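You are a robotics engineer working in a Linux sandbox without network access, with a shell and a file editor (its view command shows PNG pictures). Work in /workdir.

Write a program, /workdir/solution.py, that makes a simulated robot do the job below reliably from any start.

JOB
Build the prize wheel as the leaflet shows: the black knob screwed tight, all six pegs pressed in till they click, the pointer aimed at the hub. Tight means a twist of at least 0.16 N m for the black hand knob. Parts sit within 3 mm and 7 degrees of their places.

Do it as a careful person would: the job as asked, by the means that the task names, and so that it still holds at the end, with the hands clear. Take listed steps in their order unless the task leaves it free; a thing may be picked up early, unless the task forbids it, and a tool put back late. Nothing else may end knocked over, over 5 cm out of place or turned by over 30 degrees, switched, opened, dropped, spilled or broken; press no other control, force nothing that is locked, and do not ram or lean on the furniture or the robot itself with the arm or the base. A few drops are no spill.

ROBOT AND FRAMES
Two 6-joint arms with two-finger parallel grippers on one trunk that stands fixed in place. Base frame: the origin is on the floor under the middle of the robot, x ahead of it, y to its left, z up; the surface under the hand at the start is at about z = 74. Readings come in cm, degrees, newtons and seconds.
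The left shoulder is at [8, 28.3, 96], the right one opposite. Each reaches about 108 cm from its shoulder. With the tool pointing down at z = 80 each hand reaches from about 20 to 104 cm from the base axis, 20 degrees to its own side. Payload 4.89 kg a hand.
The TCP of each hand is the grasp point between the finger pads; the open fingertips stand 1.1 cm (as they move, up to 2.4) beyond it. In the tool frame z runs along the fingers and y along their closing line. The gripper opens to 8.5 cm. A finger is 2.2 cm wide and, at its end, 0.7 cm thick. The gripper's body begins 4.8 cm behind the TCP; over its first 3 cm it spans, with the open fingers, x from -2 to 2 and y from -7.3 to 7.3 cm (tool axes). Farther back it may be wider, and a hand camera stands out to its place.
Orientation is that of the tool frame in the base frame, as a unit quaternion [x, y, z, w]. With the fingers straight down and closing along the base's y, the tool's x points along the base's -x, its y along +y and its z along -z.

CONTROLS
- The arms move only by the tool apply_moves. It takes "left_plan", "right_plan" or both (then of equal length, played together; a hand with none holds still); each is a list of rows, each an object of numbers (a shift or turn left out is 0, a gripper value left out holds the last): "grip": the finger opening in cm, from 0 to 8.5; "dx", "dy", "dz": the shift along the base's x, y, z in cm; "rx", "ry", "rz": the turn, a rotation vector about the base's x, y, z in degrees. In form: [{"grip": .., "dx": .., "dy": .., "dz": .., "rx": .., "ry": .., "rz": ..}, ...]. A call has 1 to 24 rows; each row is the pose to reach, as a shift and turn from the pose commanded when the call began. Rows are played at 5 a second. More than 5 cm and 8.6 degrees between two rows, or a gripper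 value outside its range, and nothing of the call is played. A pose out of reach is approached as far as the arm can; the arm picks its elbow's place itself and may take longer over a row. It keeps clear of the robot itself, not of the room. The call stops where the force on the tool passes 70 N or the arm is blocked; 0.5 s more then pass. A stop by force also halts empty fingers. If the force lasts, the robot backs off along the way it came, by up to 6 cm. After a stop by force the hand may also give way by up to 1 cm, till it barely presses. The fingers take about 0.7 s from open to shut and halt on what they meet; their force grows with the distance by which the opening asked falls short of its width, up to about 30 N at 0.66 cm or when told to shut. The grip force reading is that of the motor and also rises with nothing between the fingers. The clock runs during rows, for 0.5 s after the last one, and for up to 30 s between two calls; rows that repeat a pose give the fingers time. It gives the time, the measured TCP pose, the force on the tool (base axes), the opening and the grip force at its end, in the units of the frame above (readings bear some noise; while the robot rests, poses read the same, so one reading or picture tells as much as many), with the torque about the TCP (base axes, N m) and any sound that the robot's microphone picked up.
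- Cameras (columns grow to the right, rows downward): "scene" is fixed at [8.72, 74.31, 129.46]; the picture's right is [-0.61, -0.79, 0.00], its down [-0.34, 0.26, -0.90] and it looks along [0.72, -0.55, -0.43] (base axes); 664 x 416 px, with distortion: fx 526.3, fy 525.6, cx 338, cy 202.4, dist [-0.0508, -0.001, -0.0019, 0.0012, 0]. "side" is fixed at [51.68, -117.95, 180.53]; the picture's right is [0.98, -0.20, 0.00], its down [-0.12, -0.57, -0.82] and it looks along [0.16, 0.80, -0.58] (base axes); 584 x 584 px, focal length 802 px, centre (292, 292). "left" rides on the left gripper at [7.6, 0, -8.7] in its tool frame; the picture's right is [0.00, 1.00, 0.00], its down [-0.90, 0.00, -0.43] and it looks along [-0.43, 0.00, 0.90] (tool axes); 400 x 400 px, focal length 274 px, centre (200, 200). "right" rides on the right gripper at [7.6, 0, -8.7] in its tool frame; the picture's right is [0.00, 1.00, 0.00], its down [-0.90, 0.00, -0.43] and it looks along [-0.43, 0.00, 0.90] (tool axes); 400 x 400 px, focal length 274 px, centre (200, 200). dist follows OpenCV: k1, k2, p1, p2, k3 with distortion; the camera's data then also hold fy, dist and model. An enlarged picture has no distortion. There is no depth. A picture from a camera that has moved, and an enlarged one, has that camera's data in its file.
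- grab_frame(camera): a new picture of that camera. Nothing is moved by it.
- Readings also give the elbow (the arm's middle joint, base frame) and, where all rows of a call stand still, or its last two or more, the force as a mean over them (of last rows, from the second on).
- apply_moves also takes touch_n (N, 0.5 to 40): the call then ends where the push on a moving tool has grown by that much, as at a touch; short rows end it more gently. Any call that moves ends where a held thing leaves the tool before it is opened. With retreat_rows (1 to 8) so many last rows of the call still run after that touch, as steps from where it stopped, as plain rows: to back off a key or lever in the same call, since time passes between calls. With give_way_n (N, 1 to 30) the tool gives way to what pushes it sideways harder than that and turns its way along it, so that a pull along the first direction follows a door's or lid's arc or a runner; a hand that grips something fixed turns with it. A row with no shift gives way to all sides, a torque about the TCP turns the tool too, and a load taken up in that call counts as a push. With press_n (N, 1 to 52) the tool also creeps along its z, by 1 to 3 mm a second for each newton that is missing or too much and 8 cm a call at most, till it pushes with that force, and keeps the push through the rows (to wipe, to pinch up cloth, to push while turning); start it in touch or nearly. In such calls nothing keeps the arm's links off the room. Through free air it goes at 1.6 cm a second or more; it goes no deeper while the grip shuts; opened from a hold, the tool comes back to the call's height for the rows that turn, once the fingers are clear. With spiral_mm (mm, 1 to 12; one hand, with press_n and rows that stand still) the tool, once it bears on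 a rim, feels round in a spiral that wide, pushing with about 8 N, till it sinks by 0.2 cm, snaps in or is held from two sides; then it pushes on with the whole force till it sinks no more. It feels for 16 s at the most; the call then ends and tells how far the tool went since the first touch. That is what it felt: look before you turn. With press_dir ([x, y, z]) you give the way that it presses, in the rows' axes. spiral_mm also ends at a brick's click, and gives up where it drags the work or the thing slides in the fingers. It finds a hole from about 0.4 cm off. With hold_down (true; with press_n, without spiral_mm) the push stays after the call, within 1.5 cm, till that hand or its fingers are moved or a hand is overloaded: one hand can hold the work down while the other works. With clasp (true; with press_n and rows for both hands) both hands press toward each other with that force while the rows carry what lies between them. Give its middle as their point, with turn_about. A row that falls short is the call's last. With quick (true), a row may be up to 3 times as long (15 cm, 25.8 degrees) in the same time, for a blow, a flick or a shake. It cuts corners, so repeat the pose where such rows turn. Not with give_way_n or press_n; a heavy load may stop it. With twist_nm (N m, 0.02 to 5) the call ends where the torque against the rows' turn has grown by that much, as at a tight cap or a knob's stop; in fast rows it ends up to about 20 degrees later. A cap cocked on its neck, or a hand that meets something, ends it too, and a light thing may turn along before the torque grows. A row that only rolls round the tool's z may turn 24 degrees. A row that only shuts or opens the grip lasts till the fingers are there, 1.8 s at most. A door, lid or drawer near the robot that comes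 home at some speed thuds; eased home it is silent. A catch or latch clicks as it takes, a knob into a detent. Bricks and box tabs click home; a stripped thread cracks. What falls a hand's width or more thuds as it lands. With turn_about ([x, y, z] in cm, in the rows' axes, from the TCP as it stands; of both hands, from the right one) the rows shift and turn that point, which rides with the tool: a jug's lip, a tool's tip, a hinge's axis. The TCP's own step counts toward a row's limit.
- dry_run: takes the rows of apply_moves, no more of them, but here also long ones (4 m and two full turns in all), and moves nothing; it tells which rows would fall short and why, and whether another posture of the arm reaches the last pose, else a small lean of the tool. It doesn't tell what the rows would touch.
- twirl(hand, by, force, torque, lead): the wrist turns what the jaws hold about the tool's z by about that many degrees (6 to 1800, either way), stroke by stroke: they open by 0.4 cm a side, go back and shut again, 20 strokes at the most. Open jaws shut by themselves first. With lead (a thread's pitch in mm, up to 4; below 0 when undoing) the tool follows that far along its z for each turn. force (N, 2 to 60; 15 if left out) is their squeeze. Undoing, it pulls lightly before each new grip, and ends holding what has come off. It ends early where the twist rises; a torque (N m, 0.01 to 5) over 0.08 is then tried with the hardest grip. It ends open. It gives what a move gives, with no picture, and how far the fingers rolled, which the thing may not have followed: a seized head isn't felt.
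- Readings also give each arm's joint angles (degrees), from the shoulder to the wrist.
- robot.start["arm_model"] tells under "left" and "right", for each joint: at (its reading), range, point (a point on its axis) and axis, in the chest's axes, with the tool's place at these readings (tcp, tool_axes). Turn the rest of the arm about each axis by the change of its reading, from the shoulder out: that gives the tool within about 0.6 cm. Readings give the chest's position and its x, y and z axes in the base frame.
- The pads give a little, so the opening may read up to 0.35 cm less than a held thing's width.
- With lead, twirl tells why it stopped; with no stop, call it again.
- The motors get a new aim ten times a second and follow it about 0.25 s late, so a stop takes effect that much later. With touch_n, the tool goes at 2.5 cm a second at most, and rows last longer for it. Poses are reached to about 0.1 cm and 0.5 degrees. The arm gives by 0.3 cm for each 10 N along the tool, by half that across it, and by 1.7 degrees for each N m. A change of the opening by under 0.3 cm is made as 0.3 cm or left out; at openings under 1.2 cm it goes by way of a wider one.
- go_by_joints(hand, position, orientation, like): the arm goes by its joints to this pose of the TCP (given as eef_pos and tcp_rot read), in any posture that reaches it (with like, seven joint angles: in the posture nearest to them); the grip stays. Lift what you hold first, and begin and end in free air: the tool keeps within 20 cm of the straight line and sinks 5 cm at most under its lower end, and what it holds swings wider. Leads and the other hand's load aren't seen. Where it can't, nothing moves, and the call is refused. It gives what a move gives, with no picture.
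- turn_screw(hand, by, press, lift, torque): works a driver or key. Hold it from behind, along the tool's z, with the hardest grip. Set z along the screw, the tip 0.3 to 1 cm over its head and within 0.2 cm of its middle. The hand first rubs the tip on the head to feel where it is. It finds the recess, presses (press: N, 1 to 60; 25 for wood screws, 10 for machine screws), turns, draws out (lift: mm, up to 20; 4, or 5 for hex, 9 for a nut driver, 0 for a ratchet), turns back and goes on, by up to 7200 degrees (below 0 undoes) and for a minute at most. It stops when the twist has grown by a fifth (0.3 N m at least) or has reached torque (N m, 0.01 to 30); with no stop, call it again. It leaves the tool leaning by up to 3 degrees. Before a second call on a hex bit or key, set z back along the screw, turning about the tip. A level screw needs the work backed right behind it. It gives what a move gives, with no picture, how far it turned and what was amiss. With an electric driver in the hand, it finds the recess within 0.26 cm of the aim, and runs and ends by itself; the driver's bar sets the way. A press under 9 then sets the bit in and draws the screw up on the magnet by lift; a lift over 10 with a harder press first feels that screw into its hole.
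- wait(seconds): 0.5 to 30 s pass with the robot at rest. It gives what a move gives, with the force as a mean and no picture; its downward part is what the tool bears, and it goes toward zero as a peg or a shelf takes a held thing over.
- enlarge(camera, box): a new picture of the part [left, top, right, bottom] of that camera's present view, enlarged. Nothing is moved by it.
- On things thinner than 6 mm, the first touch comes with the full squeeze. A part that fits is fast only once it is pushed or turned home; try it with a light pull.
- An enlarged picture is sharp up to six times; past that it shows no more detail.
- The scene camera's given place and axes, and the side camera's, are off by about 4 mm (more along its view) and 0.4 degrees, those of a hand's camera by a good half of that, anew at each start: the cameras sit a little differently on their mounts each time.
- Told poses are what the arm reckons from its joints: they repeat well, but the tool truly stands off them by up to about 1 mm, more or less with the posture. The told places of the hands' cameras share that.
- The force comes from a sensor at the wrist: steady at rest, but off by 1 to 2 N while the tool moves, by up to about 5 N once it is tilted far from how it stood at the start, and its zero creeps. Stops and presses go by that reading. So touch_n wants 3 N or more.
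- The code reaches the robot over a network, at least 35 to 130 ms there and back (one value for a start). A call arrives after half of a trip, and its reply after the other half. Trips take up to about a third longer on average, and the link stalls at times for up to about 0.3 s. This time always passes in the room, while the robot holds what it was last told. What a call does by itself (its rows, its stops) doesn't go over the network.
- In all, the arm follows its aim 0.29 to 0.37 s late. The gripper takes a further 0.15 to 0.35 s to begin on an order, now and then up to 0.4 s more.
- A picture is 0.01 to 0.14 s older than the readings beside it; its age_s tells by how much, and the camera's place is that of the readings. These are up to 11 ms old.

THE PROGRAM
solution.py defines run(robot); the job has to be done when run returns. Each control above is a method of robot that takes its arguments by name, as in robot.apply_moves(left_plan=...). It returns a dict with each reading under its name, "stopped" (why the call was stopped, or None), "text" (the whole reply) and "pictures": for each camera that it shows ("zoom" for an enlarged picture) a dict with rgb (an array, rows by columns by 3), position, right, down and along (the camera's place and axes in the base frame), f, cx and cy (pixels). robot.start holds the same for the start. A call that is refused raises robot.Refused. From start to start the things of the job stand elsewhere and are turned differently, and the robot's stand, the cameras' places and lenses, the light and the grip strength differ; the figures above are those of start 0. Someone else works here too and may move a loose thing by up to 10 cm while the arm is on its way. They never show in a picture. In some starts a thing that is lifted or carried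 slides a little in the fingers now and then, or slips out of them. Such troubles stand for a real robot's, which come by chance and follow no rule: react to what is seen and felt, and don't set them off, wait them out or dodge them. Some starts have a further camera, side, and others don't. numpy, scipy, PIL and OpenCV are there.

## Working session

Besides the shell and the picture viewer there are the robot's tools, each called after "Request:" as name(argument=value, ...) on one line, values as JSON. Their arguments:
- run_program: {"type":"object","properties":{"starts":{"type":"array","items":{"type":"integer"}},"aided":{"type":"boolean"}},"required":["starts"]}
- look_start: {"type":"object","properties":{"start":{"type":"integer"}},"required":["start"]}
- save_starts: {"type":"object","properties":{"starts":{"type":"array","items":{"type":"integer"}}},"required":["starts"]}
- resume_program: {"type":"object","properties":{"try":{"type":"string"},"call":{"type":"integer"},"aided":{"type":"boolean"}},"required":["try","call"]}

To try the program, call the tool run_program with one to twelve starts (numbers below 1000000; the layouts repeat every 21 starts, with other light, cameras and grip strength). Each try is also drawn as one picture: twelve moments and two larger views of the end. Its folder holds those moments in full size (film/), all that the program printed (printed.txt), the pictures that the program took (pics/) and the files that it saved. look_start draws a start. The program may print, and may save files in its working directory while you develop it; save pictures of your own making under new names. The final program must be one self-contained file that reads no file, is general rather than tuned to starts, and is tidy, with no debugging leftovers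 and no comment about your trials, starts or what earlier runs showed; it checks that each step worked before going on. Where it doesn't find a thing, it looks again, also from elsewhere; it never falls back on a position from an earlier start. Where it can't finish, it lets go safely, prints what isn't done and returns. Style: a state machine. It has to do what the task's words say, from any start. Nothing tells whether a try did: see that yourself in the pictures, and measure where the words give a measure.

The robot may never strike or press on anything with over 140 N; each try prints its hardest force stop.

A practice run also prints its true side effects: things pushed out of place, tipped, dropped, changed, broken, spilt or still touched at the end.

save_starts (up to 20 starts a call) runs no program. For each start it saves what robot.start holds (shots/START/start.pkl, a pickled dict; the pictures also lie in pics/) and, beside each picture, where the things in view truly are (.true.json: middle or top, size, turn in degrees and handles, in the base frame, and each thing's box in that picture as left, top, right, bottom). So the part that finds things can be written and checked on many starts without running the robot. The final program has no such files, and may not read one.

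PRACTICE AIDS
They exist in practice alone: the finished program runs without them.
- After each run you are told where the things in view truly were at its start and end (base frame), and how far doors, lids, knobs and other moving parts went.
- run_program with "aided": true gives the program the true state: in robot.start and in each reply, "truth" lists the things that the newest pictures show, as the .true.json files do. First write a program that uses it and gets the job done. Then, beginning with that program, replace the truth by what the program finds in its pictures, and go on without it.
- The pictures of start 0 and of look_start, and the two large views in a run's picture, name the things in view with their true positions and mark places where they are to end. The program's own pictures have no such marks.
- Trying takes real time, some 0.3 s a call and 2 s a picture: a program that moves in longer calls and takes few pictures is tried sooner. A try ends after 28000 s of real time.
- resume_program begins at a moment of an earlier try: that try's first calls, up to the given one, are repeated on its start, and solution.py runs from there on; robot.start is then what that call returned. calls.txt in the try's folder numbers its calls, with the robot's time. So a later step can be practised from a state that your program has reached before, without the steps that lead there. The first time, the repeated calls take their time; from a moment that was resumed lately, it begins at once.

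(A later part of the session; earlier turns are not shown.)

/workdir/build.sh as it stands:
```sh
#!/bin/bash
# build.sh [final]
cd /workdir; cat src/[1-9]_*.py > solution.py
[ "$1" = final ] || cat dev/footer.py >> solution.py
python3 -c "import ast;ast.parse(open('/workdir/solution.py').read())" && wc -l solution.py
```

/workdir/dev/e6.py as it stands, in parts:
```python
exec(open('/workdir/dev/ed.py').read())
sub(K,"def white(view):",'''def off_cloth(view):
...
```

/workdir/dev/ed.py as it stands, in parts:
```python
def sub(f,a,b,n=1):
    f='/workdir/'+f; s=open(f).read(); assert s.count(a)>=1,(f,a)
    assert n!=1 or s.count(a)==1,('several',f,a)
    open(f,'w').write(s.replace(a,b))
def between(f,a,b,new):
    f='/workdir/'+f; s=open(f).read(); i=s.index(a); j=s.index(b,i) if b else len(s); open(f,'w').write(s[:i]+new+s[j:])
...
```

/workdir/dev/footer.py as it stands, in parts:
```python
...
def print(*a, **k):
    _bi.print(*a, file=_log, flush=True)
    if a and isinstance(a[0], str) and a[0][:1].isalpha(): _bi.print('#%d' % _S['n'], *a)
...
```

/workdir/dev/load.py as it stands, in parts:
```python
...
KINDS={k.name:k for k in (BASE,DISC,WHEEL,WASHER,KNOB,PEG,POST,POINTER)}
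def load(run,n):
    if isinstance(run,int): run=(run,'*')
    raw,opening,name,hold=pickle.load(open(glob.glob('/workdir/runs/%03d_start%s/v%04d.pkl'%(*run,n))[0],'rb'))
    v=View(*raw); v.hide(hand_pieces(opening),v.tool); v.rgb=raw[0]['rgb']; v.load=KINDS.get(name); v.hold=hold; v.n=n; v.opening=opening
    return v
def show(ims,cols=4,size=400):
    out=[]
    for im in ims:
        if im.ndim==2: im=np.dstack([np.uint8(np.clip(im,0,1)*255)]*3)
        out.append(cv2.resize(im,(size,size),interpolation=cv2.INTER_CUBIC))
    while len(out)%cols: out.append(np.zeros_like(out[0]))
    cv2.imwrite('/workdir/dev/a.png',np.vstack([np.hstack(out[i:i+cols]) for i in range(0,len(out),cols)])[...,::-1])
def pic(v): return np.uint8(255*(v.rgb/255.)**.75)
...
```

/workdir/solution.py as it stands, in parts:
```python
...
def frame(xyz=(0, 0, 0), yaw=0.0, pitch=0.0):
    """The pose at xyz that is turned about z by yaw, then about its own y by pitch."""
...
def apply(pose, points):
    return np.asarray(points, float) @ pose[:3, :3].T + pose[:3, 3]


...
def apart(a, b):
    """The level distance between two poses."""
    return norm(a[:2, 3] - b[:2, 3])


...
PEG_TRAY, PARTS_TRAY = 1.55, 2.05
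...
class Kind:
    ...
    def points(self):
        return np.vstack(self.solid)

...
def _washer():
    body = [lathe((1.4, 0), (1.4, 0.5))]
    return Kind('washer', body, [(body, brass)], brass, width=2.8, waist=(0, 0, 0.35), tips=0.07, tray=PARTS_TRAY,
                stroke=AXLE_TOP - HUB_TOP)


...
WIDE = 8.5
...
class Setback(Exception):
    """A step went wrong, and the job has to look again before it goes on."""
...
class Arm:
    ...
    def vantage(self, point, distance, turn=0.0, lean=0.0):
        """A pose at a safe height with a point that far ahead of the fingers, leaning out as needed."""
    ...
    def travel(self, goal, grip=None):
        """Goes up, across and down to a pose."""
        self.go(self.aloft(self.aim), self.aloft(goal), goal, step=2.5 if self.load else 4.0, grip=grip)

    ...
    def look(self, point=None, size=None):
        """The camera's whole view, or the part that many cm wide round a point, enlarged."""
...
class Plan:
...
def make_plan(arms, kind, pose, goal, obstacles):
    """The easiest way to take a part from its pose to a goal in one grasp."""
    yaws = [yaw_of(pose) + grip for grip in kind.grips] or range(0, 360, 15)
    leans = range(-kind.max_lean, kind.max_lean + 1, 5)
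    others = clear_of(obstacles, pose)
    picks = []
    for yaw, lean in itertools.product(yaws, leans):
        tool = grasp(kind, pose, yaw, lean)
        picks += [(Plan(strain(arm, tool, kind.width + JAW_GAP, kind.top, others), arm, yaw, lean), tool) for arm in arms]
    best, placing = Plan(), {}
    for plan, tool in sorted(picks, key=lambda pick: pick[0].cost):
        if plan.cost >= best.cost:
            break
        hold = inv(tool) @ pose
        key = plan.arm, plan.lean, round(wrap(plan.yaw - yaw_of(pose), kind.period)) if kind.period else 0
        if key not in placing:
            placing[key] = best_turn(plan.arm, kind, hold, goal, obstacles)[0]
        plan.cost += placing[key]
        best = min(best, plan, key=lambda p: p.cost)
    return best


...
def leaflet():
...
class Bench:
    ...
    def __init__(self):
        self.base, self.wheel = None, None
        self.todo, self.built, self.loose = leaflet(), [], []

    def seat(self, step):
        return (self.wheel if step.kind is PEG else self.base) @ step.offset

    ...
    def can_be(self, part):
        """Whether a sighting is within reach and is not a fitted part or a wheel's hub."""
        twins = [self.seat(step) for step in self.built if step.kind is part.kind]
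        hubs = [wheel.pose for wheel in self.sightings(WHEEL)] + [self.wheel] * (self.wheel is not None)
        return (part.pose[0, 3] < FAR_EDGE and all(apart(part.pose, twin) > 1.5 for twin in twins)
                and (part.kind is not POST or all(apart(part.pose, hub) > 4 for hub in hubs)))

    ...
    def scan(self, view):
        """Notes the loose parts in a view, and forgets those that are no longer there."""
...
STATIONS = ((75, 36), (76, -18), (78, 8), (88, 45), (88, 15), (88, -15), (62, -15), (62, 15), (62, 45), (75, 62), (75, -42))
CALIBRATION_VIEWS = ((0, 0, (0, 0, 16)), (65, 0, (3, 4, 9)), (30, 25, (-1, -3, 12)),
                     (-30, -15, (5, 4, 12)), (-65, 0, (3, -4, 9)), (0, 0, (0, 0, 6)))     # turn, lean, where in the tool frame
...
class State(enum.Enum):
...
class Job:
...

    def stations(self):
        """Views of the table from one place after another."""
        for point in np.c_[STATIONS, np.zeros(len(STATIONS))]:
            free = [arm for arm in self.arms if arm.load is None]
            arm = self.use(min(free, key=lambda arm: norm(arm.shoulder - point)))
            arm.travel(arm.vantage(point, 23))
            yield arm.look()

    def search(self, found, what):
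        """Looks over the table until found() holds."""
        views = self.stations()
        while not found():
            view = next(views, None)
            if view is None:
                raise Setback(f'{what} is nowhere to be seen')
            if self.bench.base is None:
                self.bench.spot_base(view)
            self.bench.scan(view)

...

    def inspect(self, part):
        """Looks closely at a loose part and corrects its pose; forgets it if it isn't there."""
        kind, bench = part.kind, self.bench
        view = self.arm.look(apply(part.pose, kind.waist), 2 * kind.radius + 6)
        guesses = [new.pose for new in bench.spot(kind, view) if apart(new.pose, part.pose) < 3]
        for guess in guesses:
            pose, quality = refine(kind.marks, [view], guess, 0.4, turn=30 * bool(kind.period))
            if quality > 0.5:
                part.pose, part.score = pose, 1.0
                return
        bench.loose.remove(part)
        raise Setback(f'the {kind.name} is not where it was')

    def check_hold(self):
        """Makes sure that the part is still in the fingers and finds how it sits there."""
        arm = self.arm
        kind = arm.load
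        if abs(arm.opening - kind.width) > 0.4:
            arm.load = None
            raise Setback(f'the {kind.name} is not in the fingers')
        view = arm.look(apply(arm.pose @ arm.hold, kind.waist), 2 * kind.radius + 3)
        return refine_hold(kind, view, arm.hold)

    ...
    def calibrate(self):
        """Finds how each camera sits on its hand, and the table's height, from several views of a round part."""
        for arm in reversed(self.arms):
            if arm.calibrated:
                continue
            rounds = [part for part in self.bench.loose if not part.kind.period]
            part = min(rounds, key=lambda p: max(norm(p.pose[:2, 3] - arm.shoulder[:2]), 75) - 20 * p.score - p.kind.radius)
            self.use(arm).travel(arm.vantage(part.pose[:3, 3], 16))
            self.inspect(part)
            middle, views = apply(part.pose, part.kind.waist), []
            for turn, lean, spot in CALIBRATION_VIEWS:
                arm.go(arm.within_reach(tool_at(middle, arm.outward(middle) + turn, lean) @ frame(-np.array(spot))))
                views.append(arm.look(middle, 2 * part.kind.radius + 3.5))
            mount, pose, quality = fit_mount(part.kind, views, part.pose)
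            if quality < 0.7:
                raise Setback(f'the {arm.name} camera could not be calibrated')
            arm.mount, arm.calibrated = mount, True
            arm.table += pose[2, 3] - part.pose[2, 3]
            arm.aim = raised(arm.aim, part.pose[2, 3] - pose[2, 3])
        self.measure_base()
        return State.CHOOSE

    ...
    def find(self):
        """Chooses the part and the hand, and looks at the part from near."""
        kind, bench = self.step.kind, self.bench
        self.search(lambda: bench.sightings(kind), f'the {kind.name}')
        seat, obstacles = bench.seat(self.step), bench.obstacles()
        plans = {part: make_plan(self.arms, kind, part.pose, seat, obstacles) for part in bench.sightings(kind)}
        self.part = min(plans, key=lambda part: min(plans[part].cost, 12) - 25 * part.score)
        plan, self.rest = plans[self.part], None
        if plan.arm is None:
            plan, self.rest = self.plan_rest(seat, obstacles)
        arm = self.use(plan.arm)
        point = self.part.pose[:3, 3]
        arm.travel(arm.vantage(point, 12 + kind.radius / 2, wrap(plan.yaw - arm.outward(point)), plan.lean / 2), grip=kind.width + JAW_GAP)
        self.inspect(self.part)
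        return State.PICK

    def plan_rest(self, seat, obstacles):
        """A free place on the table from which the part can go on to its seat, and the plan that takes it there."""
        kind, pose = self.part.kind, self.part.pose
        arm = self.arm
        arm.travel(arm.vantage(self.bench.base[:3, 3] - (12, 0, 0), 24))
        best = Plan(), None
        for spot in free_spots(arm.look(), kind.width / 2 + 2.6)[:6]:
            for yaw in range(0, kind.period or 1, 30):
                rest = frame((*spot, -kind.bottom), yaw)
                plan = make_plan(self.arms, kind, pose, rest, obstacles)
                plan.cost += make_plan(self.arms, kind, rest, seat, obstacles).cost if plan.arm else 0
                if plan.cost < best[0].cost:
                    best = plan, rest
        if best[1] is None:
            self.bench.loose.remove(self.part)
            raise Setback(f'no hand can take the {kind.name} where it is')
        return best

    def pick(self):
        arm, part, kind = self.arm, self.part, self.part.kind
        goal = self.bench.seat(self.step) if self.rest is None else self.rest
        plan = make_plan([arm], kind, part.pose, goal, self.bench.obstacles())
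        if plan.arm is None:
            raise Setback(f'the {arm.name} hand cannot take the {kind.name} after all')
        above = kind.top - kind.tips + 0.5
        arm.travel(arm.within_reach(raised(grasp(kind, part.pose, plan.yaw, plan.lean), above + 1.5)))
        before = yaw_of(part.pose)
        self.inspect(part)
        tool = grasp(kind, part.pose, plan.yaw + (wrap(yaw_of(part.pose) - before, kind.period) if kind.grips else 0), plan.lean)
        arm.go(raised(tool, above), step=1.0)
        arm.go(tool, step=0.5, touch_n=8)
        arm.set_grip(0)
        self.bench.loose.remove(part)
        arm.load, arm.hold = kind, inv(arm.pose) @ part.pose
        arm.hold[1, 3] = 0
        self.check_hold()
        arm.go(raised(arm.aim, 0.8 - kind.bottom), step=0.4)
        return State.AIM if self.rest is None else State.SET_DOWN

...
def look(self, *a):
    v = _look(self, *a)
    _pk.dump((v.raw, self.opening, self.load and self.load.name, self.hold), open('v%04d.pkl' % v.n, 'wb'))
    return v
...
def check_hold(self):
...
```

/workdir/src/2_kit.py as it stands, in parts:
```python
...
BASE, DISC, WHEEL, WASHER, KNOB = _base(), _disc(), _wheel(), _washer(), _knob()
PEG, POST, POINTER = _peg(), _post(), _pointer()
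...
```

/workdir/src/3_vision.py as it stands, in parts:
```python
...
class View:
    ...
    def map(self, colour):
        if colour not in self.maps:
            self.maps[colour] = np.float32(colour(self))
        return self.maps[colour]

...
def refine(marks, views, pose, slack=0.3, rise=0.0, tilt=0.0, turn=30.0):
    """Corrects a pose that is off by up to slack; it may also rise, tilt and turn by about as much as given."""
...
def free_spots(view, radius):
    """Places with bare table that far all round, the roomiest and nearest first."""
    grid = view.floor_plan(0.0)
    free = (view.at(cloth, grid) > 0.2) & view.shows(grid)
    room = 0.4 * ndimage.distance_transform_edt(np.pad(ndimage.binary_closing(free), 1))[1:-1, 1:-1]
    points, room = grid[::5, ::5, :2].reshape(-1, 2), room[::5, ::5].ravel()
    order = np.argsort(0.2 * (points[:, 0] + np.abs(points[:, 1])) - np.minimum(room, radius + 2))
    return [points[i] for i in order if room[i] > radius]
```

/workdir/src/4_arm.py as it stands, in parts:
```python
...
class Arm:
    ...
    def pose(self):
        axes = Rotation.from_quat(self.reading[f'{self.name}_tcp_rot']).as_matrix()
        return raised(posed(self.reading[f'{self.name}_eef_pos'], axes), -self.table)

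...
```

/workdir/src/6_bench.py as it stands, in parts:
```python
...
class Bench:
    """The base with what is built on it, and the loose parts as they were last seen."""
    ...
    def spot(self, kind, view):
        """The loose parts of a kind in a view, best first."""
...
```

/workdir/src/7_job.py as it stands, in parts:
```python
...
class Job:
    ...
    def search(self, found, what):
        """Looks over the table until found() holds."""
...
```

Request:
run_program(starts=[10,11,12], aided=true)

```text
start 10: the program ran to its end; ended at 471 s after 253 calls; force stops 0; side effects: none; picture: runs/018_start10/film.png
truly, at the start (base frame, cm): walnut wheel base middle [83.4, 14.1, 77.6], turned 14.0 degrees; white bearing disc middle [68.9, 42.3, 74.4], turned -13.0 degrees; rainbow wheel middle [84.0, 38.9, 75.4], turned 81.0 degrees; thick brass washer middle [88.5, -11.5, 76.3], turned -90.0 degrees; square pointer post middle [88.5, -1.3, 77.3], turned -90.0 degrees; red pointer middle [88.2, -6.2, 76.6], turned -2.0 degrees; white wheel peg middle [71.2, -3.4, 76.2], turned -90.0 degrees; white wheel peg middle [75.8, -3.4, 76.2], turned -90.0 degrees; white wheel peg middle [71.2, -8.0, 76.2], turned -90.0 degrees; white wheel peg middle [75.8, -8.0, 76.2], turned -90.0 degrees; white wheel peg middle [71.2, -12.6, 76.2], turned -90.0 degrees; white wheel peg middle [75.8, -12.6, 76.2], turned -90.0 degrees; black hand knob middle [63.7, 5.8, 75.3], turned -144.0 degrees
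truly, at the end (base frame, cm): walnut wheel base middle [83.4, 14.1, 77.6], turned 14.0 degrees; white bearing disc middle [68.9, 42.3, 74.4], turned -13.0 degrees; rainbow wheel middle [84.0, 38.9, 75.4], turned 81.0 degrees; thick brass washer middle [88.5, -11.5, 76.3], turned -90.0 degrees; square pointer post middle [88.5, -1.3, 77.3], turned -90.0 degrees; red pointer middle [88.2, -6.2, 76.6], turned -2.0 degrees; white wheel peg middle [71.2, -3.4, 76.2], turned -90.0 degrees; white wheel peg middle [75.8, -3.4, 76.2], turned -90.0 degrees; white wheel peg middle [71.2, -8.0, 76.2], turned -90.0 degrees; white wheel peg middle [75.8, -8.0, 76.2], turned -90.0 degrees; white wheel peg middle [71.2, -12.6, 76.2], turned -90.0 degrees; white wheel peg middle [75.8, -12.6, 76.2], turned -90.0 degrees; black hand knob middle [63.7, 5.8, 75.3], turned -144.0 degrees; gold ball finial middle [68.5, 67.0, 75.1], turned -90.0 degrees; gold ball finial middle [68.5, 72.5, 75.1], turned -90.0 degrees
#28 survey: a part is nowhere to be seen
#56 survey: a part is nowhere to be seen
#84 survey: a part is nowhere to be seen
#112 survey: a part is nowhere to be seen
#140 survey: a part is nowhere to be seen
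#168 survey: a part is nowhere to be seen
#196 survey: a part is nowhere to be seen
#224 survey: a part is nowhere to be seen
#252 survey: a part is nowhere to be seen
#253 not done: disc, wheel, washer, knob, peg, peg, peg, peg, peg, peg, post, pointer

start 11: the program ran to its end; ended at 289 s after 187 calls; force stops 0; side effects: none; picture: runs/018_start11/film.png
truly, at the start (base frame, cm): walnut wheel base middle [90.3, 20.7, 77.6], turned -95.0 degrees; white bearing disc middle [71.7, 25.0, 74.4], turned -13.0 degrees; rainbow wheel middle [91.0, 51.9, 75.4], turned -28.0 degrees; thick brass washer middle [93.5, -11.5, 76.3], turned -90.0 degrees; square pointer post middle [93.5, -1.3, 77.3], turned -90.0 degrees; red pointer middle [93.1, -6.9, 76.6], turned 4.0 degrees; white wheel peg middle [76.2, -3.4, 76.2], turned -90.0 degrees; white wheel peg middle [80.8, -3.4, 76.2], turned -90.0 degrees; white wheel peg middle [76.2, -8.0, 76.2], turned -90.0 degrees; white wheel peg middle [80.8, -8.0, 76.2], turned -90.0 degrees; white wheel peg middle [76.2, -12.6, 76.2], turned -90.0 degrees; white wheel peg middle [80.8, -12.6, 76.2], turned -90.0 degrees; black hand knob middle [69.0, 4.4, 75.3], turned -15.0 degrees
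truly, at the end (base frame, cm): walnut wheel base middle [90.3, 20.7, 77.6], turned -95.0 degrees; white bearing disc middle [90.4, 22.6, 76.4], turned -18.0 degrees; rainbow wheel middle [90.5, 22.5, 78.2], turned -96.0 degrees; thick brass washer middle [93.5, -11.5, 76.3], turned -90.0 degrees; square pointer post middle [93.5, -1.3, 77.3], turned -90.0 degrees; red pointer middle [93.1, -6.9, 76.6], turned 4.0 degrees; white wheel peg middle [76.2, -3.4, 76.2], turned -90.0 degrees; white wheel peg middle [80.8, -3.4, 76.2], turned -90.0 degrees; white wheel peg middle [76.2, -8.0, 76.2], turned -90.0 degrees; white wheel peg middle [80.8, -8.0, 76.2], turned -90.0 degrees; white wheel peg middle [76.2, -12.6, 76.2], turned -90.0 degrees; white wheel peg middle [80.8, -12.6, 76.2], turned -90.0 degrees; black hand knob middle [69.0, 4.4, 75.3], turned -15.0 degrees; gold ball finial middle [73.5, 67.0, 75.1], turned -90.0 degrees
#83 find: no hand can take the washer where it is
#95 find: no hand can take the washer where it is
#108 find: no hand can take the washer where it is
#121 find: no hand can take the washer where it is
#134 find: no hand can take the washer where it is
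#147 find: no hand can take the washer where it is
#160 find: no hand can take the washer where it is
#173 find: no hand can take the washer where it is
#186 find: no hand can take the washer where it is
#187 not done: washer, knob, peg, peg, peg, peg, peg, peg, post, pointer

start 12: the program ran to its end; ended at 498 s after 253 calls; force stops 0; side effects: none; picture: runs/018_start12/film.png
truly, at the start (base frame, cm): walnut wheel base middle [86.3, 19.0, 77.6], turned -83.0 degrees; white bearing disc middle [69.2, 18.9, 74.4], turned -126.0 degrees; rainbow wheel middle [85.6, 51.1, 75.4], turned -43.0 degrees; thick brass washer middle [88.5, -11.5, 76.3], turned -90.0 degrees; square pointer post middle [88.5, -1.3, 77.3], turned -90.0 degrees; red pointer middle [88.0, -6.9, 76.6], turned 1.0 degrees; white wheel peg middle [71.2, -3.4, 76.2], turned -90.0 degrees; white wheel peg middle [75.8, -3.4, 76.2], turned -90.0 degrees; white wheel peg middle [71.2, -8.0, 76.2], turned -90.0 degrees; white wheel peg middle [75.8, -8.0, 76.2], turned -90.0 degrees; white wheel peg middle [71.2, -12.6, 76.2], turned -90.0 degrees; white wheel peg middle [75.8, -12.6, 76.2], turned -90.0 degrees; black hand knob middle [70.9, 10.3, 75.3], turned -14.0 degrees
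truly, at the end (base frame, cm): walnut wheel base middle [86.3, 19.0, 77.6], turned -83.0 degrees; white bearing disc middle [69.2, 18.9, 74.4], turned -126.0 degrees; rainbow wheel middle [85.6, 51.1, 75.4], turned -43.0 degrees; thick brass washer middle [88.5, -11.5, 76.3], turned -90.0 degrees; square pointer post middle [88.5, -1.3, 77.3], turned -90.0 degrees; red pointer middle [88.0, -6.9, 76.6], turned 1.0 degrees; white wheel peg middle [71.2, -3.4, 76.2], turned -90.0 degrees; white wheel peg middle [75.8, -3.4, 76.2], turned -90.0 degrees; white wheel peg middle [71.2, -8.0, 76.2], turned -90.0 degrees; white wheel peg middle [75.8, -8.0, 76.2], turned -90.0 degrees; white wheel peg middle [71.2, -12.6, 76.2], turned -90.0 degrees; white wheel peg middle [75.8, -12.6, 76.2], turned -90.0 degrees; black hand knob middle [70.9, 10.3, 75.3], turned -14.0 degrees; gold ball finial middle [68.5, 67.0, 75.1], turned -90.0 degrees; gold ball finial middle [68.5, 72.5, 75.1], turned -90.0 degrees
#28 survey: a part is nowhere to be seen
#56 survey: a part is nowhere to be seen
#84 survey: a part is nowhere to be seen
#112 survey: a part is nowhere to be seen
#140 survey: a part is nowhere to be seen
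#168 survey: a part is nowhere to be seen
#196 survey: a part is nowhere to be seen
#224 survey: a part is nowhere to be seen
#252 survey: a part is nowhere to be seen
#253 not done: disc, wheel, washer, knob, peg, peg, peg, peg, peg, peg, post, pointer
```

```bash
cd /workdir && cat dev/t9.py; python3 dev/brief.py '01[2-5]*' | grep -i 'wash\|##' | cut -c1-200; grep -m1 -A16 '   base' runs/018_start1[02]/log.txt | head -5; ls runs/018_start10/v*.pkl | head -12 | xargs -n1 basename | tr '\n' ' '
```

```text
import pickle, json, time, sys
exec(''.join(open('/workdir/src/'+f).read() for f in ('1_geometry.py','2_kit.py','3_vision.py','4_arm.py','5_plan.py')))
N={'base':BASE,'disc':DISC,'rainbow':WHEEL,'washer':WASHER,'knob':KNOB,'peg':PEG,'post':POST,'red pointer':POINTER}
def things(i):
    T={}
    for c in ['scene','left','right','side']:
        for t in json.load(open(f'/workdir/shots/{i}/pics/000_{c}.true.json'))['things']: T[(t['name'],tuple(t['centre']))]=t
    out=[]
    for t in T.values():
        for n,k in N.items():
            if n in t['name']:
                out.append((k,frame((*t['centre'][:2],k.tray),t['yaw'])@frame((-1.88 if k is BASE else .36 if k is POINTER else 0,0,0))))
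    return out
class R: pass
for i in range(20):
    r=R(); r.start=pickle.load(open(f'/workdir/shots/{i}/start.pkl','rb')); arms=[Arm(r,'left'),Arm(r,'right')]
    T=things(i); base=[p for k,p in T if k is BASE][0]
    holes=sorted([base@frame(7.4*direction(a)+(0,0,3.8)) for a in range(0,360,60)],key=lambda p:-norm(p[:2,3]-(6,42)))
    steps=[(DISC,raised(base,2)),(WHEEL,raised(base,2.8)),(WASHER,raised(base,5.6)),(KNOB,raised(base,6.2))]+[(PEG,h) for h in holes]+[(POST,base@frame((11.2,0,2))),(POINTER,base@frame((11.2,0,4.6)))]
    o=[]; t0=time.time()
    for k,goal in steps:
        ob=pillars(T)
        P=[(make_plan(arms,k,p,goal,ob),j) for j,(kk,p) in enumerate(T) if kk is k and p[2,3]==k.tray]
        pl,j=min(P,key=lambda x:x[0].cost)
        if pl.arm:
            hold=inv(grasp(k,T[j][1],pl.yaw,pl.lean))@T[j][1]; c,turn=best_turn(pl.arm,k,hold,goal,ob); y2=yaw_of(goal@frame(yaw=turn)@inv(hold))
        o.append('%s:%s'%(k.name[:3],'%s%d/%d>%d(%.1f)'%(pl.arm.name[0],pl.lean,wrap(pl.yaw),y2,pl.cost) if pl.arm else '--'))
        T[j]=(k,goal)
    print(i,'%.0fs'%(time.time()-t0),' '.join(o))
## 013_start0
wash: (v87 brass 0.64) r#91 l0 <set_down> g-0.05
wash: (v102 brass 0.58) (v104 brass 0.59) l#106 l0 g-0.02
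## 013_start1
wash: (v97 brass 0.24) !!find: the washer is not where it was <recover>
wash: (v109 brass 0.56) r#113 l10 g0.19 g0.10
## 013_start2
wash: !!find: the washer is not where it was <recover>
wash: (v113 brass 0.61) r#117 l0 <set_down> g-0.07
wash: (v128 brass 0.54) (v130 brass 0.43) !!pick: the washer is not where it was <recover>
wash: (v137 brass 0.55) (v139 brass 0.35) !!pick: the washer is not where it was <recover>
wash: (v146 brass 0.55) (v148 brass 0.58) l#150 l-0 g0.33 g-0.02
## 013_start3
wash: (v93 brass 0.63) r#97 l10 g-0.03 (v109 painted 0.62)
## 013_start4
wash: r#115 l10 g-0.02
## 013_start5
wash: (v85 brass 0.53) r#89 l9 g-0.03 (v101 painted 0.68)
## 014_start0
wash: r#90 l-0 <set_down> g-0.03
wash: l#105 l0 (v110 walnut 0.59) g-0.02
v0003.pkl v0006.pkl v0009.pkl v0011.pkl v0013.pkl v0016.pkl v0018.pkl v0021.pkl v0023.pkl v0025.pkl v0028.pkl v0031.pkl 
```

```bash
cd /workdir && cat > dev/t13.py <<'E'
exec(open('/workdir/dev/load.py').read())
ims=[]
for s in (10,12):
  b=Bench()
  for n in (3,6,9,11,13,16,18,21,23,25):
    v=load((18,s),n)
    print(s,n,' '.join('%s(%.0f,%.0f)%.2f'%(k.name[:4],*p.pose[:2,3],p.score) for k in (DISC,WASHER,KNOB,POST,POINTER,WHEEL) for p in b.spot(k,v)), 'pegs',[(int(p.pose[0,3]),int(p.pose[1,3]),round(float(p.score),2)) for p in b.spot(PEG,v) if p.score<.85])
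  v=load((18,s),16); ims+=[pic(v)[60:260,100:300],v.map(beech)[60:260,100:300]]
show(ims,4,400)
E
python3 dev/t13.py
```

```text
10 3 disc(69,42)0.95 post(83,39)0.89 whee(84,39)0.76 pegs []
10 6 wash(88,-12)0.70 poin(88,-6)0.78 pegs [(75, -8, 0.84), (71, -7, 0.84)]
10 9 post(88,-1)0.77 poin(88,-6)0.63 pegs [(70, -8, 0.84), (75, -8, 0.83), (75, -12, 0.83)]
10 11 whee(84,39)0.64 pegs [(78, 39, 0.62)]
10 13 post(88,-1)0.75 poin(88,-7)0.62 pegs [(81, 13, 0.67)]
10 16 wash(89,-12)0.76 post(89,-2)0.68 poin(89,-6)0.83 pegs [(75, -7, 0.84), (75, -3, 0.83)]
10 18 knob(64,5)0.86 post(88,-2)0.63 poin(88,-6)0.73 pegs [(75, -3, 0.85)]
10 21 knob(64,6)0.81 poin(88,-6)0.74 pegs [(71, -12, 0.67)]
10 23 disc(69,42)0.97 wash(69,73)0.71 wash(69,68)0.68 poin(86,43)0.56 whee(84,39)0.48 pegs []
10 25 wash(68,73)0.59 wash(68,67)0.57 pegs []
12 3 disc(69,19)0.96 whee(85,51)0.59 pegs []
12 6 wash(89,-12)0.77 poin(89,-7)0.82 pegs [(71, -7, 0.85), (75, -7, 0.84)]
12 9 disc(69,19)0.75 post(89,-1)0.77 poin(89,-7)0.55 pegs []
12 11 whee(86,51)0.61 pegs []
12 13 post(89,-1)0.76 poin(88,-7)0.56 pegs []
12 16 wash(89,-12)0.82 post(89,-1)0.69 poin(88,-7)0.88 pegs [(75, -3, 0.84)]
12 18 post(89,-1)0.57 poin(89,-7)0.80 pegs []
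12 21 disc(69,19)0.97 knob(71,10)0.83 poin(89,-7)0.76 pegs [(71, -12, 0.71), (90, 21, 0.55)]
12 23 wash(69,73)0.68 wash(69,68)0.64 post(84,51)0.67 whee(86,51)0.71 pegs []
12 25 wash(68,73)0.57 wash(68,67)0.55 knob(77,84)0.68 post(85,51)0.82 whee(86,51)0.77 pegs []
```

View /workdir/dev/a.png

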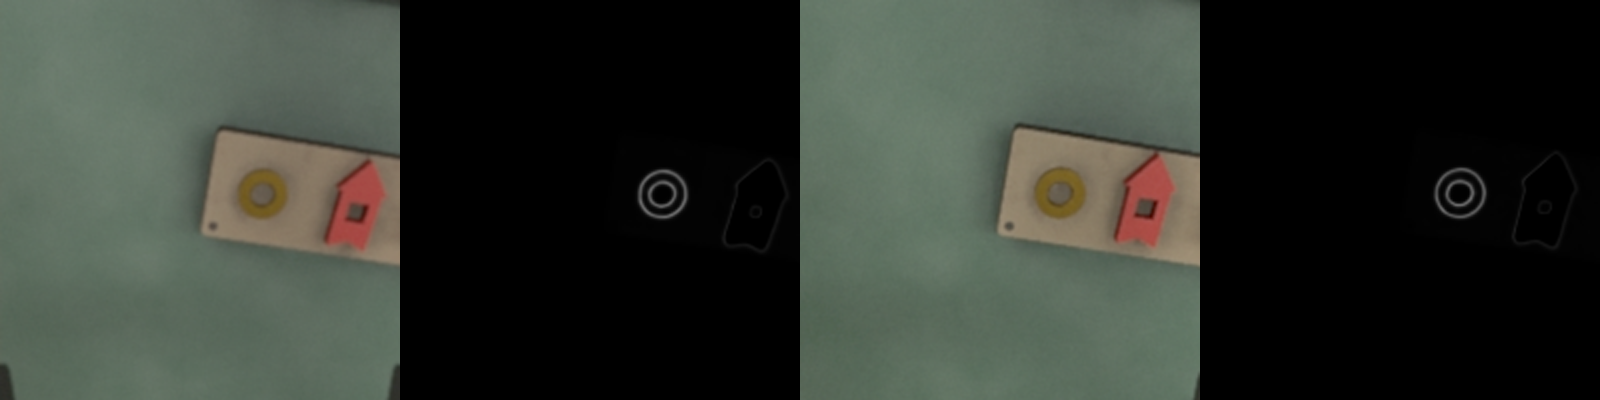

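```bash
cd /workdir && cat dev/ed.py && cat > dev/e1.py <<'E'
exec(open('/workdir/dev/ed.py').read())
sub(K,"width=2.8, waist=(0, 0, 0.35), tips=0.07, tray=PARTS_TRAY,\n","width=2.8, waist=(0, 0, 0.35), tips=0.03, max_lean=6, tray=PARTS_TRAY,\n")
sub(P,"    leans = range(-kind.max_lean, kind.max_lean + 1, 5)\n","    leans = [lean for lean in LEANS if abs(lean) <= kind.max_lean]\n")
sub(P,"PAD = ","LEANS = (0, 3, -3, 6, -6, 10, -10, 15, -15, 20, -20, 25, -25, 30, -30)\nPAD = ")
sub(B,"        self.todo, self.built, self.loose = leaflet(), [], []\n","        self.todo, self.built, self.loose = leaflet(), [], []\n        self.mistaken = []          # sightings that did not stand a closer look\n")
sub(B,"        twins = [self.seat(step) for step in self.built if step.kind is part.kind]\n","        twins = [self.seat(step) for step in self.built if step.kind is part.kind] + [old.pose for old in self.mistaken if old.kind is part.kind]\n")
between(J,"    def inspect(self, part):","    def check_hold(self):",'''    def inspect(self, part):
        """Looks closely at a loose part and corrects its pose. Tells whether it is there, and forgets it if not."""
        kind, bench = part.kind, self.bench
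        view = self.arm.look(apply(part.pose, kind.waist), 2 * kind.radius + 6)
        guesses = [new.pose for new in bench.spot(kind, view) if apart(new.pose, part.pose) < 3]
        for guess in guesses:
            pose, quality = refine(kind.marks, [view], guess, 0.4, turn=30 * bool(kind.period))
            if quality > 0.6:
                part.pose, part.score = pose, 1.0
                return True
        bench.loose.remove(part)
        bench.mistaken.append(part)
        bench.scan(self.arm.look())
        return False

''')
sub(J,"            self.inspect(part)\n            middle","            if not self.inspect(part):\n                return State.SURVEY\n            middle")
sub(J,"        self.inspect(self.part)\n        return State.PICK","        return State.PICK if self.inspect(self.part) else State.FIND")
sub(J,"        self.inspect(part)\n        tool = grasp","        if not self.inspect(part):\n            raise Setback(f'the {kind.name} is not where it was')\n        tool = grasp")
sub(J,"                raise Setback(f'{what} is nowhere to be seen')","                self.bench.mistaken.clear()\n                raise Setback(f'{what} is nowhere to be seen')")
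between(J,"    def plan_rest(self","    def pick(self):",'''    def plan_rest(self, seat, obstacles):
        """A free place on the table from which the part can go on to its seat, and the plan that takes it there."""
        kind, pose = self.part.kind, self.part.pose
        for view in self.stations(RELAY_STATIONS):
            best = Plan(), None
            for spot in free_spots(view, kind.width / 2 + 2.6)[:6]:
                for yaw in range(0, kind.period or 1, 30):
                    rest = frame((*spot, -kind.bottom), yaw)
                    plan = make_plan(self.arms, kind, pose, rest, obstacles)
                    plan.cost += make_plan(self.arms, kind, rest, seat, obstacles).cost if plan.arm else 0
                    if plan.cost < best[0].cost:
                        best = plan, rest
            if best[1] is not None:
                return best
        self.bench.loose.remove(self.part)
        raise Setback(f'no hand can take the {kind.name} where it is')

''')
sub(J,"    def stations(self):","    def stations(self, places=STATIONS):")
sub(J,"np.c_[STATIONS, np.zeros(len(STATIONS))]","np.c_[places, np.zeros(len(places))]")
sub(J,"            arm.travel(arm.vantage(point, 23))\n","            arm.travel(arm.vantage(point, 23), grip=WIDE)\n")
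sub(J,"CALIBRATION_VIEWS =","RELAY_STATIONS = ((64, 5), (64, -20), (64, 30), (82, 5))\nCALIBRATION_VIEWS =")
between(V,"    points, room = grid[::5","\n\n\n" if False else "    return [points[i] for i in order if room[i] > radius]",'''    points, room = grid[room > radius][:, :2], room[room > radius]
    spots = []
    for point in points[np.argsort(0.2 * (points[:, 0] + np.abs(points[:, 1])) - np.minimum(room, radius + 2))]:
        if all(norm(point - spot) > 5 for spot in spots):
            spots.append(point)
''')
sub(V,"    return [points[i] for i in order if room[i] > radius]","    return spots")
E
python3 dev/e1.py && tail -16 src/3_vision.py && sed -i '/^_sight = /d;/^Bench.sightings/d' dev/exp_drop.py && sed -i 's/^    else: print(.DROPPED., kind.name, .at., goal\[:2, 3\], .unseen., v.n)/&\n    self.bench.loose = [p for p in self.bench.loose]; self.bench.mistaken += [Sighting(kind, frame((*o, 0)), 0) for o in _S["old"][-1:]]/' dev/exp_drop.py && ./build.sh && cat dev/exp_drop.py >> solution.py
```

```text
def sub(f,a,b,n=1):
    f='/workdir/'+f; s=open(f).read(); assert s.count(a)>=1,(f,a)
    assert n!=1 or s.count(a)==1,('several',f,a)
    open(f,'w').write(s.replace(a,b))
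def between(f,a,b,new):
    f='/workdir/'+f; s=open(f).read(); i=s.index(a); j=s.index(b,i) if b else len(s); open(f,'w').write(s[:i]+new+s[j:])
G,K,V,A,P,B,J=['src/'+x for x in ('1_geometry.py','2_kit.py','3_vision.py','4_arm.py','5_plan.py','6_bench.py','7_job.py')]
    return poses[(wood * view.shows(points)).mean(axis=1).argmax()]


def free_spots(view, radius):
    """Places with bare table that far all round, the roomiest and nearest first."""
    grid = view.floor_plan(0.0)
    free = (view.at(cloth, grid) > 0.2) & view.shows(grid)
    room = 0.4 * ndimage.distance_transform_edt(np.pad(ndimage.binary_closing(free), 1))[1:-1, 1:-1]
    points, room = grid[room > radius][:, :2], room[room > radius]
    spots = []
    for point in points[np.argsort(0.2 * (points[:, 0] + np.abs(points[:, 1])) - np.minimum(room, radius + 2))]:
        if all(norm(point - spot) > 5 for spot in spots):
            spots.append(point)
    return spots


1456 solution.py
```

Request:
run_program(starts=[10,11,12], aided=true)

```text
start 10: the program ran to its end; ended at 468 s after 336 calls; force stops 0; side effects: wheel peg on the floor; picture: runs/019_start10/film.png
truly, at the start (base frame, cm): walnut wheel base middle [83.4, 14.1, 77.6], turned 14.0 degrees; white bearing disc middle [68.9, 42.3, 74.4], turned -13.0 degrees; rainbow wheel middle [84.0, 38.9, 75.4], turned 81.0 degrees; thick brass washer middle [88.5, -11.5, 76.3], turned -90.0 degrees; square pointer post middle [88.5, -1.3, 77.3], turned -90.0 degrees; red pointer middle [88.2, -6.2, 76.6], turned -2.0 degrees; white wheel peg middle [71.2, -3.4, 76.2], turned -90.0 degrees; white wheel peg middle [75.8, -3.4, 76.2], turned -90.0 degrees; white wheel peg middle [71.2, -8.0, 76.2], turned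 -90.0 degrees; white wheel peg middle [75.8, -8.0, 76.2], turned -90.0 degrees; white wheel peg middle [71.2, -12.6, 76.2], turned -90.0 degrees; white wheel peg middle [75.8, -12.6, 76.2], turned -90.0 degrees; black hand knob middle [63.7, 5.8, 75.3], turned -144.0 degrees
truly, at the end (base frame, cm): walnut wheel base middle [83.4, 14.1, 77.6], turned 14.0 degrees; white bearing disc middle [81.6, 13.6, 76.4], turned -44.0 degrees; rainbow wheel middle [81.6, 13.6, 78.2], turned 14.0 degrees; thick brass washer middle [81.0, 1.8, 74.2], turned -153.0 degrees; square pointer post middle [95.5, 9.3, 75.0], turned -109.0 degrees; red pointer middle [83.1, 0.2, 74.5], turned 64.0 degrees; white wheel peg middle [72.0, 2.5, 74.7], turned 4.0 degrees; white wheel peg middle [75.8, -3.4, 76.2], turned -92.0 degrees; white wheel peg middle [54.1, 21.3, 0.7], turned -127.0 degrees; white wheel peg middle [71.8, 28.7, 74.7], turned -167.0 degrees; white wheel peg middle [84.3, -6.6, 74.7], turned -178.0 degrees; white wheel peg middle [81.7, -6.9, 74.7], turned -16.0 degrees; black hand knob middle [78.4, 12.1, 79.1], turned -143.0 degrees; gold ball finial middle [68.5, 67.0, 75.1], turned -90.0 degrees; gold ball finial middle [68.5, 72.5, 75.1], turned -90.0 degrees
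#107 DROPPED washer at [84.57  2.44] lies [81.   1.8  0.2] yaw -153.0 tilt 180 views [103, 105, 107]
#125 DROPPED knob at [78.67 12.29] lies [78.4 12.1  5.1] yaw -143.0 tilt 0 views [121, 123, 125]
#142 DROPPED peg at [83.24  3.54] lies [84.3 -6.6  0.7] yaw -178.0 tilt 90 views [138, 140, 142]
#159 DROPPED peg at [73.83 -4.56] lies [75.8 -3.4  2.2] yaw -92.0 tilt 0 views [155, 157, 159]
#176 DROPPED peg at [76.95 -6.9 ] lies [81.7 -6.9  0.7] yaw -16.0 tilt 90 views [172, 174, 176]
#193 DROPPED peg at [82.15 15.36] lies [82.4 16.8  5.3] yaw -88.0 tilt 0 views [189, 191, 193]
#215 DROPPED peg at [71.57 -1.76] lies [72.   2.5  0.7] yaw 4.0 tilt 90 views [211, 213, 215]
#263 find: the peg is nowhere to be seen
#288 DROPPED peg at [79.19 18.15] lies [71.8 28.7  0.7] yaw -167.0 tilt 90 views [284, 286, 288]
#305 DROPPED post at [90.1   7.48] lies [95.5  9.3  1. ] yaw -109.0 tilt 90 views [301, 303, 305]
#307 pick: the left hand cannot take the pointer after all
#335 DROPPED pointer at [83.99  4.25] lies [83.1  0.2  0.5] yaw 64.0 tilt 0 views [331, 333, 335]

start 11: the program ran to its end; ended at 352 s after 259 calls; force stops 0; side effects: none; picture: runs/019_start11/film.png
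truly, at the start (base frame, cm): walnut wheel base middle [90.3, 20.7, 77.6], turned -95.0 degrees; white bearing disc middle [71.7, 25.0, 74.4], turned -13.0 degrees; rainbow wheel middle [91.0, 51.9, 75.4], turned -28.0 degrees; thick brass washer middle [93.5, -11.5, 76.3], turned -90.0 degrees; square pointer post middle [93.5, -1.3, 77.3], turned -90.0 degrees; red pointer middle [93.1, -6.9, 76.6], turned 4.0 degrees; white wheel peg middle [76.2, -3.4, 76.2], turned -90.0 degrees; white wheel peg middle [80.8, -3.4, 76.2], turned -90.0 degrees; white wheel peg middle [76.2, -8.0, 76.2], turned -90.0 degrees; white wheel peg middle [80.8, -8.0, 76.2], turned -90.0 degrees; white wheel peg middle [76.2, -12.6, 76.2], turned -90.0 degrees; white wheel peg middle [80.8, -12.6, 76.2], turned -90.0 degrees; black hand knob middle [69.0, 4.4, 75.3], turned -15.0 degrees
truly, at the end (base frame, cm): walnut wheel base middle [90.1, 26.6, 77.6], turned -93.0 degrees; white bearing disc middle [90.2, 28.5, 76.4], turned -16.0 degrees; rainbow wheel middle [90.2, 28.5, 78.2], turned -94.0 degrees; thick brass washer middle [81.3, 10.2, 74.2], turned -91.0 degrees; square pointer post middle [90.3, 15.9, 78.6], turned -90.0 degrees; red pointer middle [83.4, 1.4, 74.5], turned 159.0 degrees; white wheel peg middle [83.5, 11.3, 74.6], turned -114.0 degrees; white wheel peg middle [90.3, 8.6, 74.7], turned 125.0 degrees; white wheel peg middle [79.0, 0.3, 75.5], turned -92.0 degrees; white wheel peg middle [85.8, 6.7, 74.7], turned 134.0 degrees; white wheel peg middle [100.3, 21.8, 74.7], turned 89.0 degrees; white wheel peg middle [82.0, 15.7, 74.7], turned -171.0 degrees; black hand knob middle [73.4, 9.9, 75.7], turned -36.0 degrees; gold ball finial middle [73.5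, 67.0, 75.1], turned -90.0 degrees
#101 DROPPED washer at [82.86  9.56] lies [81.3 10.2  0.2] yaw -91.0 tilt 0 views [97, 99, 101]
#119 DROPPED knob at [78.19 14.8 ] lies [73.4  9.9  1.7] yaw -36.0 tilt 90 views [115, 117, 119]
#136 DROPPED peg at [92.67 17.66] lies [100.3  21.8   0.7] yaw 89.0 tilt 90 views [132, 134, 136]
#153 DROPPED peg at [86.3  13.84] lies [86.7 14.3  1.5] yaw -90.0 tilt 0 views [149, 151, 153]
#170 DROPPED peg at [85.53  9.66] lies [83.1 11.5  0.6] yaw -116.0 tilt 90 views [166, 168, 170]
#187 DROPPED peg at [79.01  0.44] lies [79.   0.3  1.5] yaw -92.0 tilt 0 views [183, 185, 187]
#204 DROPPED peg at [81.92  5.38] lies [85.8  6.7  0.7] yaw 134.0 tilt 90 views [200, 202, 204]
#221 DROPPED peg at [82.47 14.98] lies [82.  15.7  0.7] yaw -171.0 tilt 90 views [217, 219, 221]
#238 DROPPED post at [89.72 16.72] lies [90.3 15.9  4.6] yaw -90.0 tilt 0 views [234, 236, 238]
#258 DROPPED pointer at [90.71  0.19] lies [83.4  1.4  0.5] yaw 159.0 tilt 180 views [254, 256, 258]

start 12: the program ran to its end; ended at 413 s after 271 calls; force stops 0; side effects: none; picture: runs/019_start12/film.png
truly, at the start (base frame, cm): walnut wheel base middle [86.3, 19.0, 77.6], turned -83.0 degrees; white bearing disc middle [69.2, 18.9, 74.4], turned -126.0 degrees; rainbow wheel middle [85.6, 51.1, 75.4], turned -43.0 degrees; thick brass washer middle [88.5, -11.5, 76.3], turned -90.0 degrees; square pointer post middle [88.5, -1.3, 77.3], turned -90.0 degrees; red pointer middle [88.0, -6.9, 76.6], turned 1.0 degrees; white wheel peg middle [71.2, -3.4, 76.2], turned -90.0 degrees; white wheel peg middle [75.8, -3.4, 76.2], turned -90.0 degrees; white wheel peg middle [71.2, -8.0, 76.2], turned -90.0 degrees; white wheel peg middle [75.8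, -8.0, 76.2], turned -90.0 degrees; white wheel peg middle [71.2, -12.6, 76.2], turned -90.0 degrees; white wheel peg middle [75.8, -12.6, 76.2], turned -90.0 degrees; black hand knob middle [70.9, 10.3, 75.3], turned -14.0 degrees
truly, at the end (base frame, cm): walnut wheel base middle [86.3, 19.0, 77.6], turned -83.0 degrees; white bearing disc middle [86.1, 20.8, 76.4], turned -119.0 degrees; rainbow wheel middle [86.1, 20.9, 78.2], turned -83.0 degrees; thick brass washer middle [84.3, 3.8, 74.2], turned -90.0 degrees; square pointer post middle [87.9, 4.6, 76.6], turned -95.0 degrees; red pointer middle [87.7, -5.1, 76.6], turned -4.0 degrees; white wheel peg middle [81.6, 6.0, 74.7], turned -89.0 degrees; white wheel peg middle [84.4, 25.7, 78.5], turned -11.0 degrees; white wheel peg middle [67.7, 25.2, 74.7], turned -96.0 degrees; white wheel peg middle [89.0, 18.9, 78.5], turned -31.0 degrees; white wheel peg middle [75.1, 0.1, 74.7], turned -21.0 degrees; white wheel peg middle [84.4, 2.8, 76.0], turned -90.0 degrees; black hand knob middle [81.6, 21.3, 79.5], turned -5.0 degrees; gold ball finial middle [68.5, 67.0, 75.1], turned -90.0 degrees; gold ball finial middle [68.5, 72.5, 75.1], turned -90.0 degrees
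#113 DROPPED washer at [84.41  3.04] lies [84.3  3.8  0.2] yaw -90.0 tilt 0 views [109, 111, 113]
#131 DROPPED knob at [80.52 16.95] lies [81.6 21.3  5.5] yaw -5.0 tilt 90 views [127, 129, 131]
#148 DROPPED peg at [84.42  2.79] lies [84.4  2.8  2. ] yaw -90.0 tilt 0 views [144, 146, 148]
#165 DROPPED peg at [88.88 18.81] lies [89.  18.9  4.5] yaw -31.0 tilt 90 views [161, 163, 165]
#182 DROPPED peg at [79.74  5.75] lies [81.6  6.   0.7] yaw -89.0 tilt 90 views [178, 180, 182]
#199 DROPPED peg at [84.82 26.81] lies [84.4 25.7  4.5] yaw -11.0 tilt 90 views [195, 197, 199]
#216 DROPPED peg at [74.44 -2.08] lies [75.1  0.1  0.7] yaw -21.0 tilt 90 views [212, 214, 216]
#233 DROPPED peg at [79.01 22.6 ] lies [67.7 25.2  0.7] yaw -96.0 tilt 90 views [229, 231, 233]
#250 DROPPED post at [87.61  4.86] lies [87.9  4.6  2.6] yaw -95.0 tilt 0 views [246, 248, 250]
#270 DROPPED pointer at [88.03 -3.61] lies [87.7 -5.1  2.6] yaw -4.0 tilt 0 views [266, 268, 270]
```

```bash
cd /workdir && cat > dev/drops.py <<'E'
import re
def drops(glob_='019*'):
    out=[]
    for f in sorted(glob.glob('/workdir/runs/'+glob_+'/log.txt')):
        run=tuple(map(int,re.search(r'(\d+)_start(\d+)',f).groups()))
        for l in open(f):
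            m=re.match(r'DROPPED (\w+) at \[(.*)\] lies \[(.*)\] yaw (\S+) tilt (\S+) views \[(.*)\]',l)
            if m: out.append(dict(run=run,kind=KINDS[m[1]],at=np.array(m[2].split(),float),c=np.array(m[3].split(),float),yaw=float(m[4]),tilt=float(m[5]),views=list(map(int,m[6].split(',')))))
    return out
E
cat > dev/t13.py <<'E'
exec(open('/workdir/dev/load.py').read()); exec(open('/workdir/dev/drops.py').read())
ims=[]
for i,d in enumerate(drops()):
    im=pic(load(d['run'],d['views'][1])).copy(); cv2.putText(im,'%d %s'%(i,d['kind'].name),(5,30),0,1,(255,0,255),2); ims.append(im)
show(ims,6,270)
E
python3 dev/t13.py
```

```text
(no output)
```

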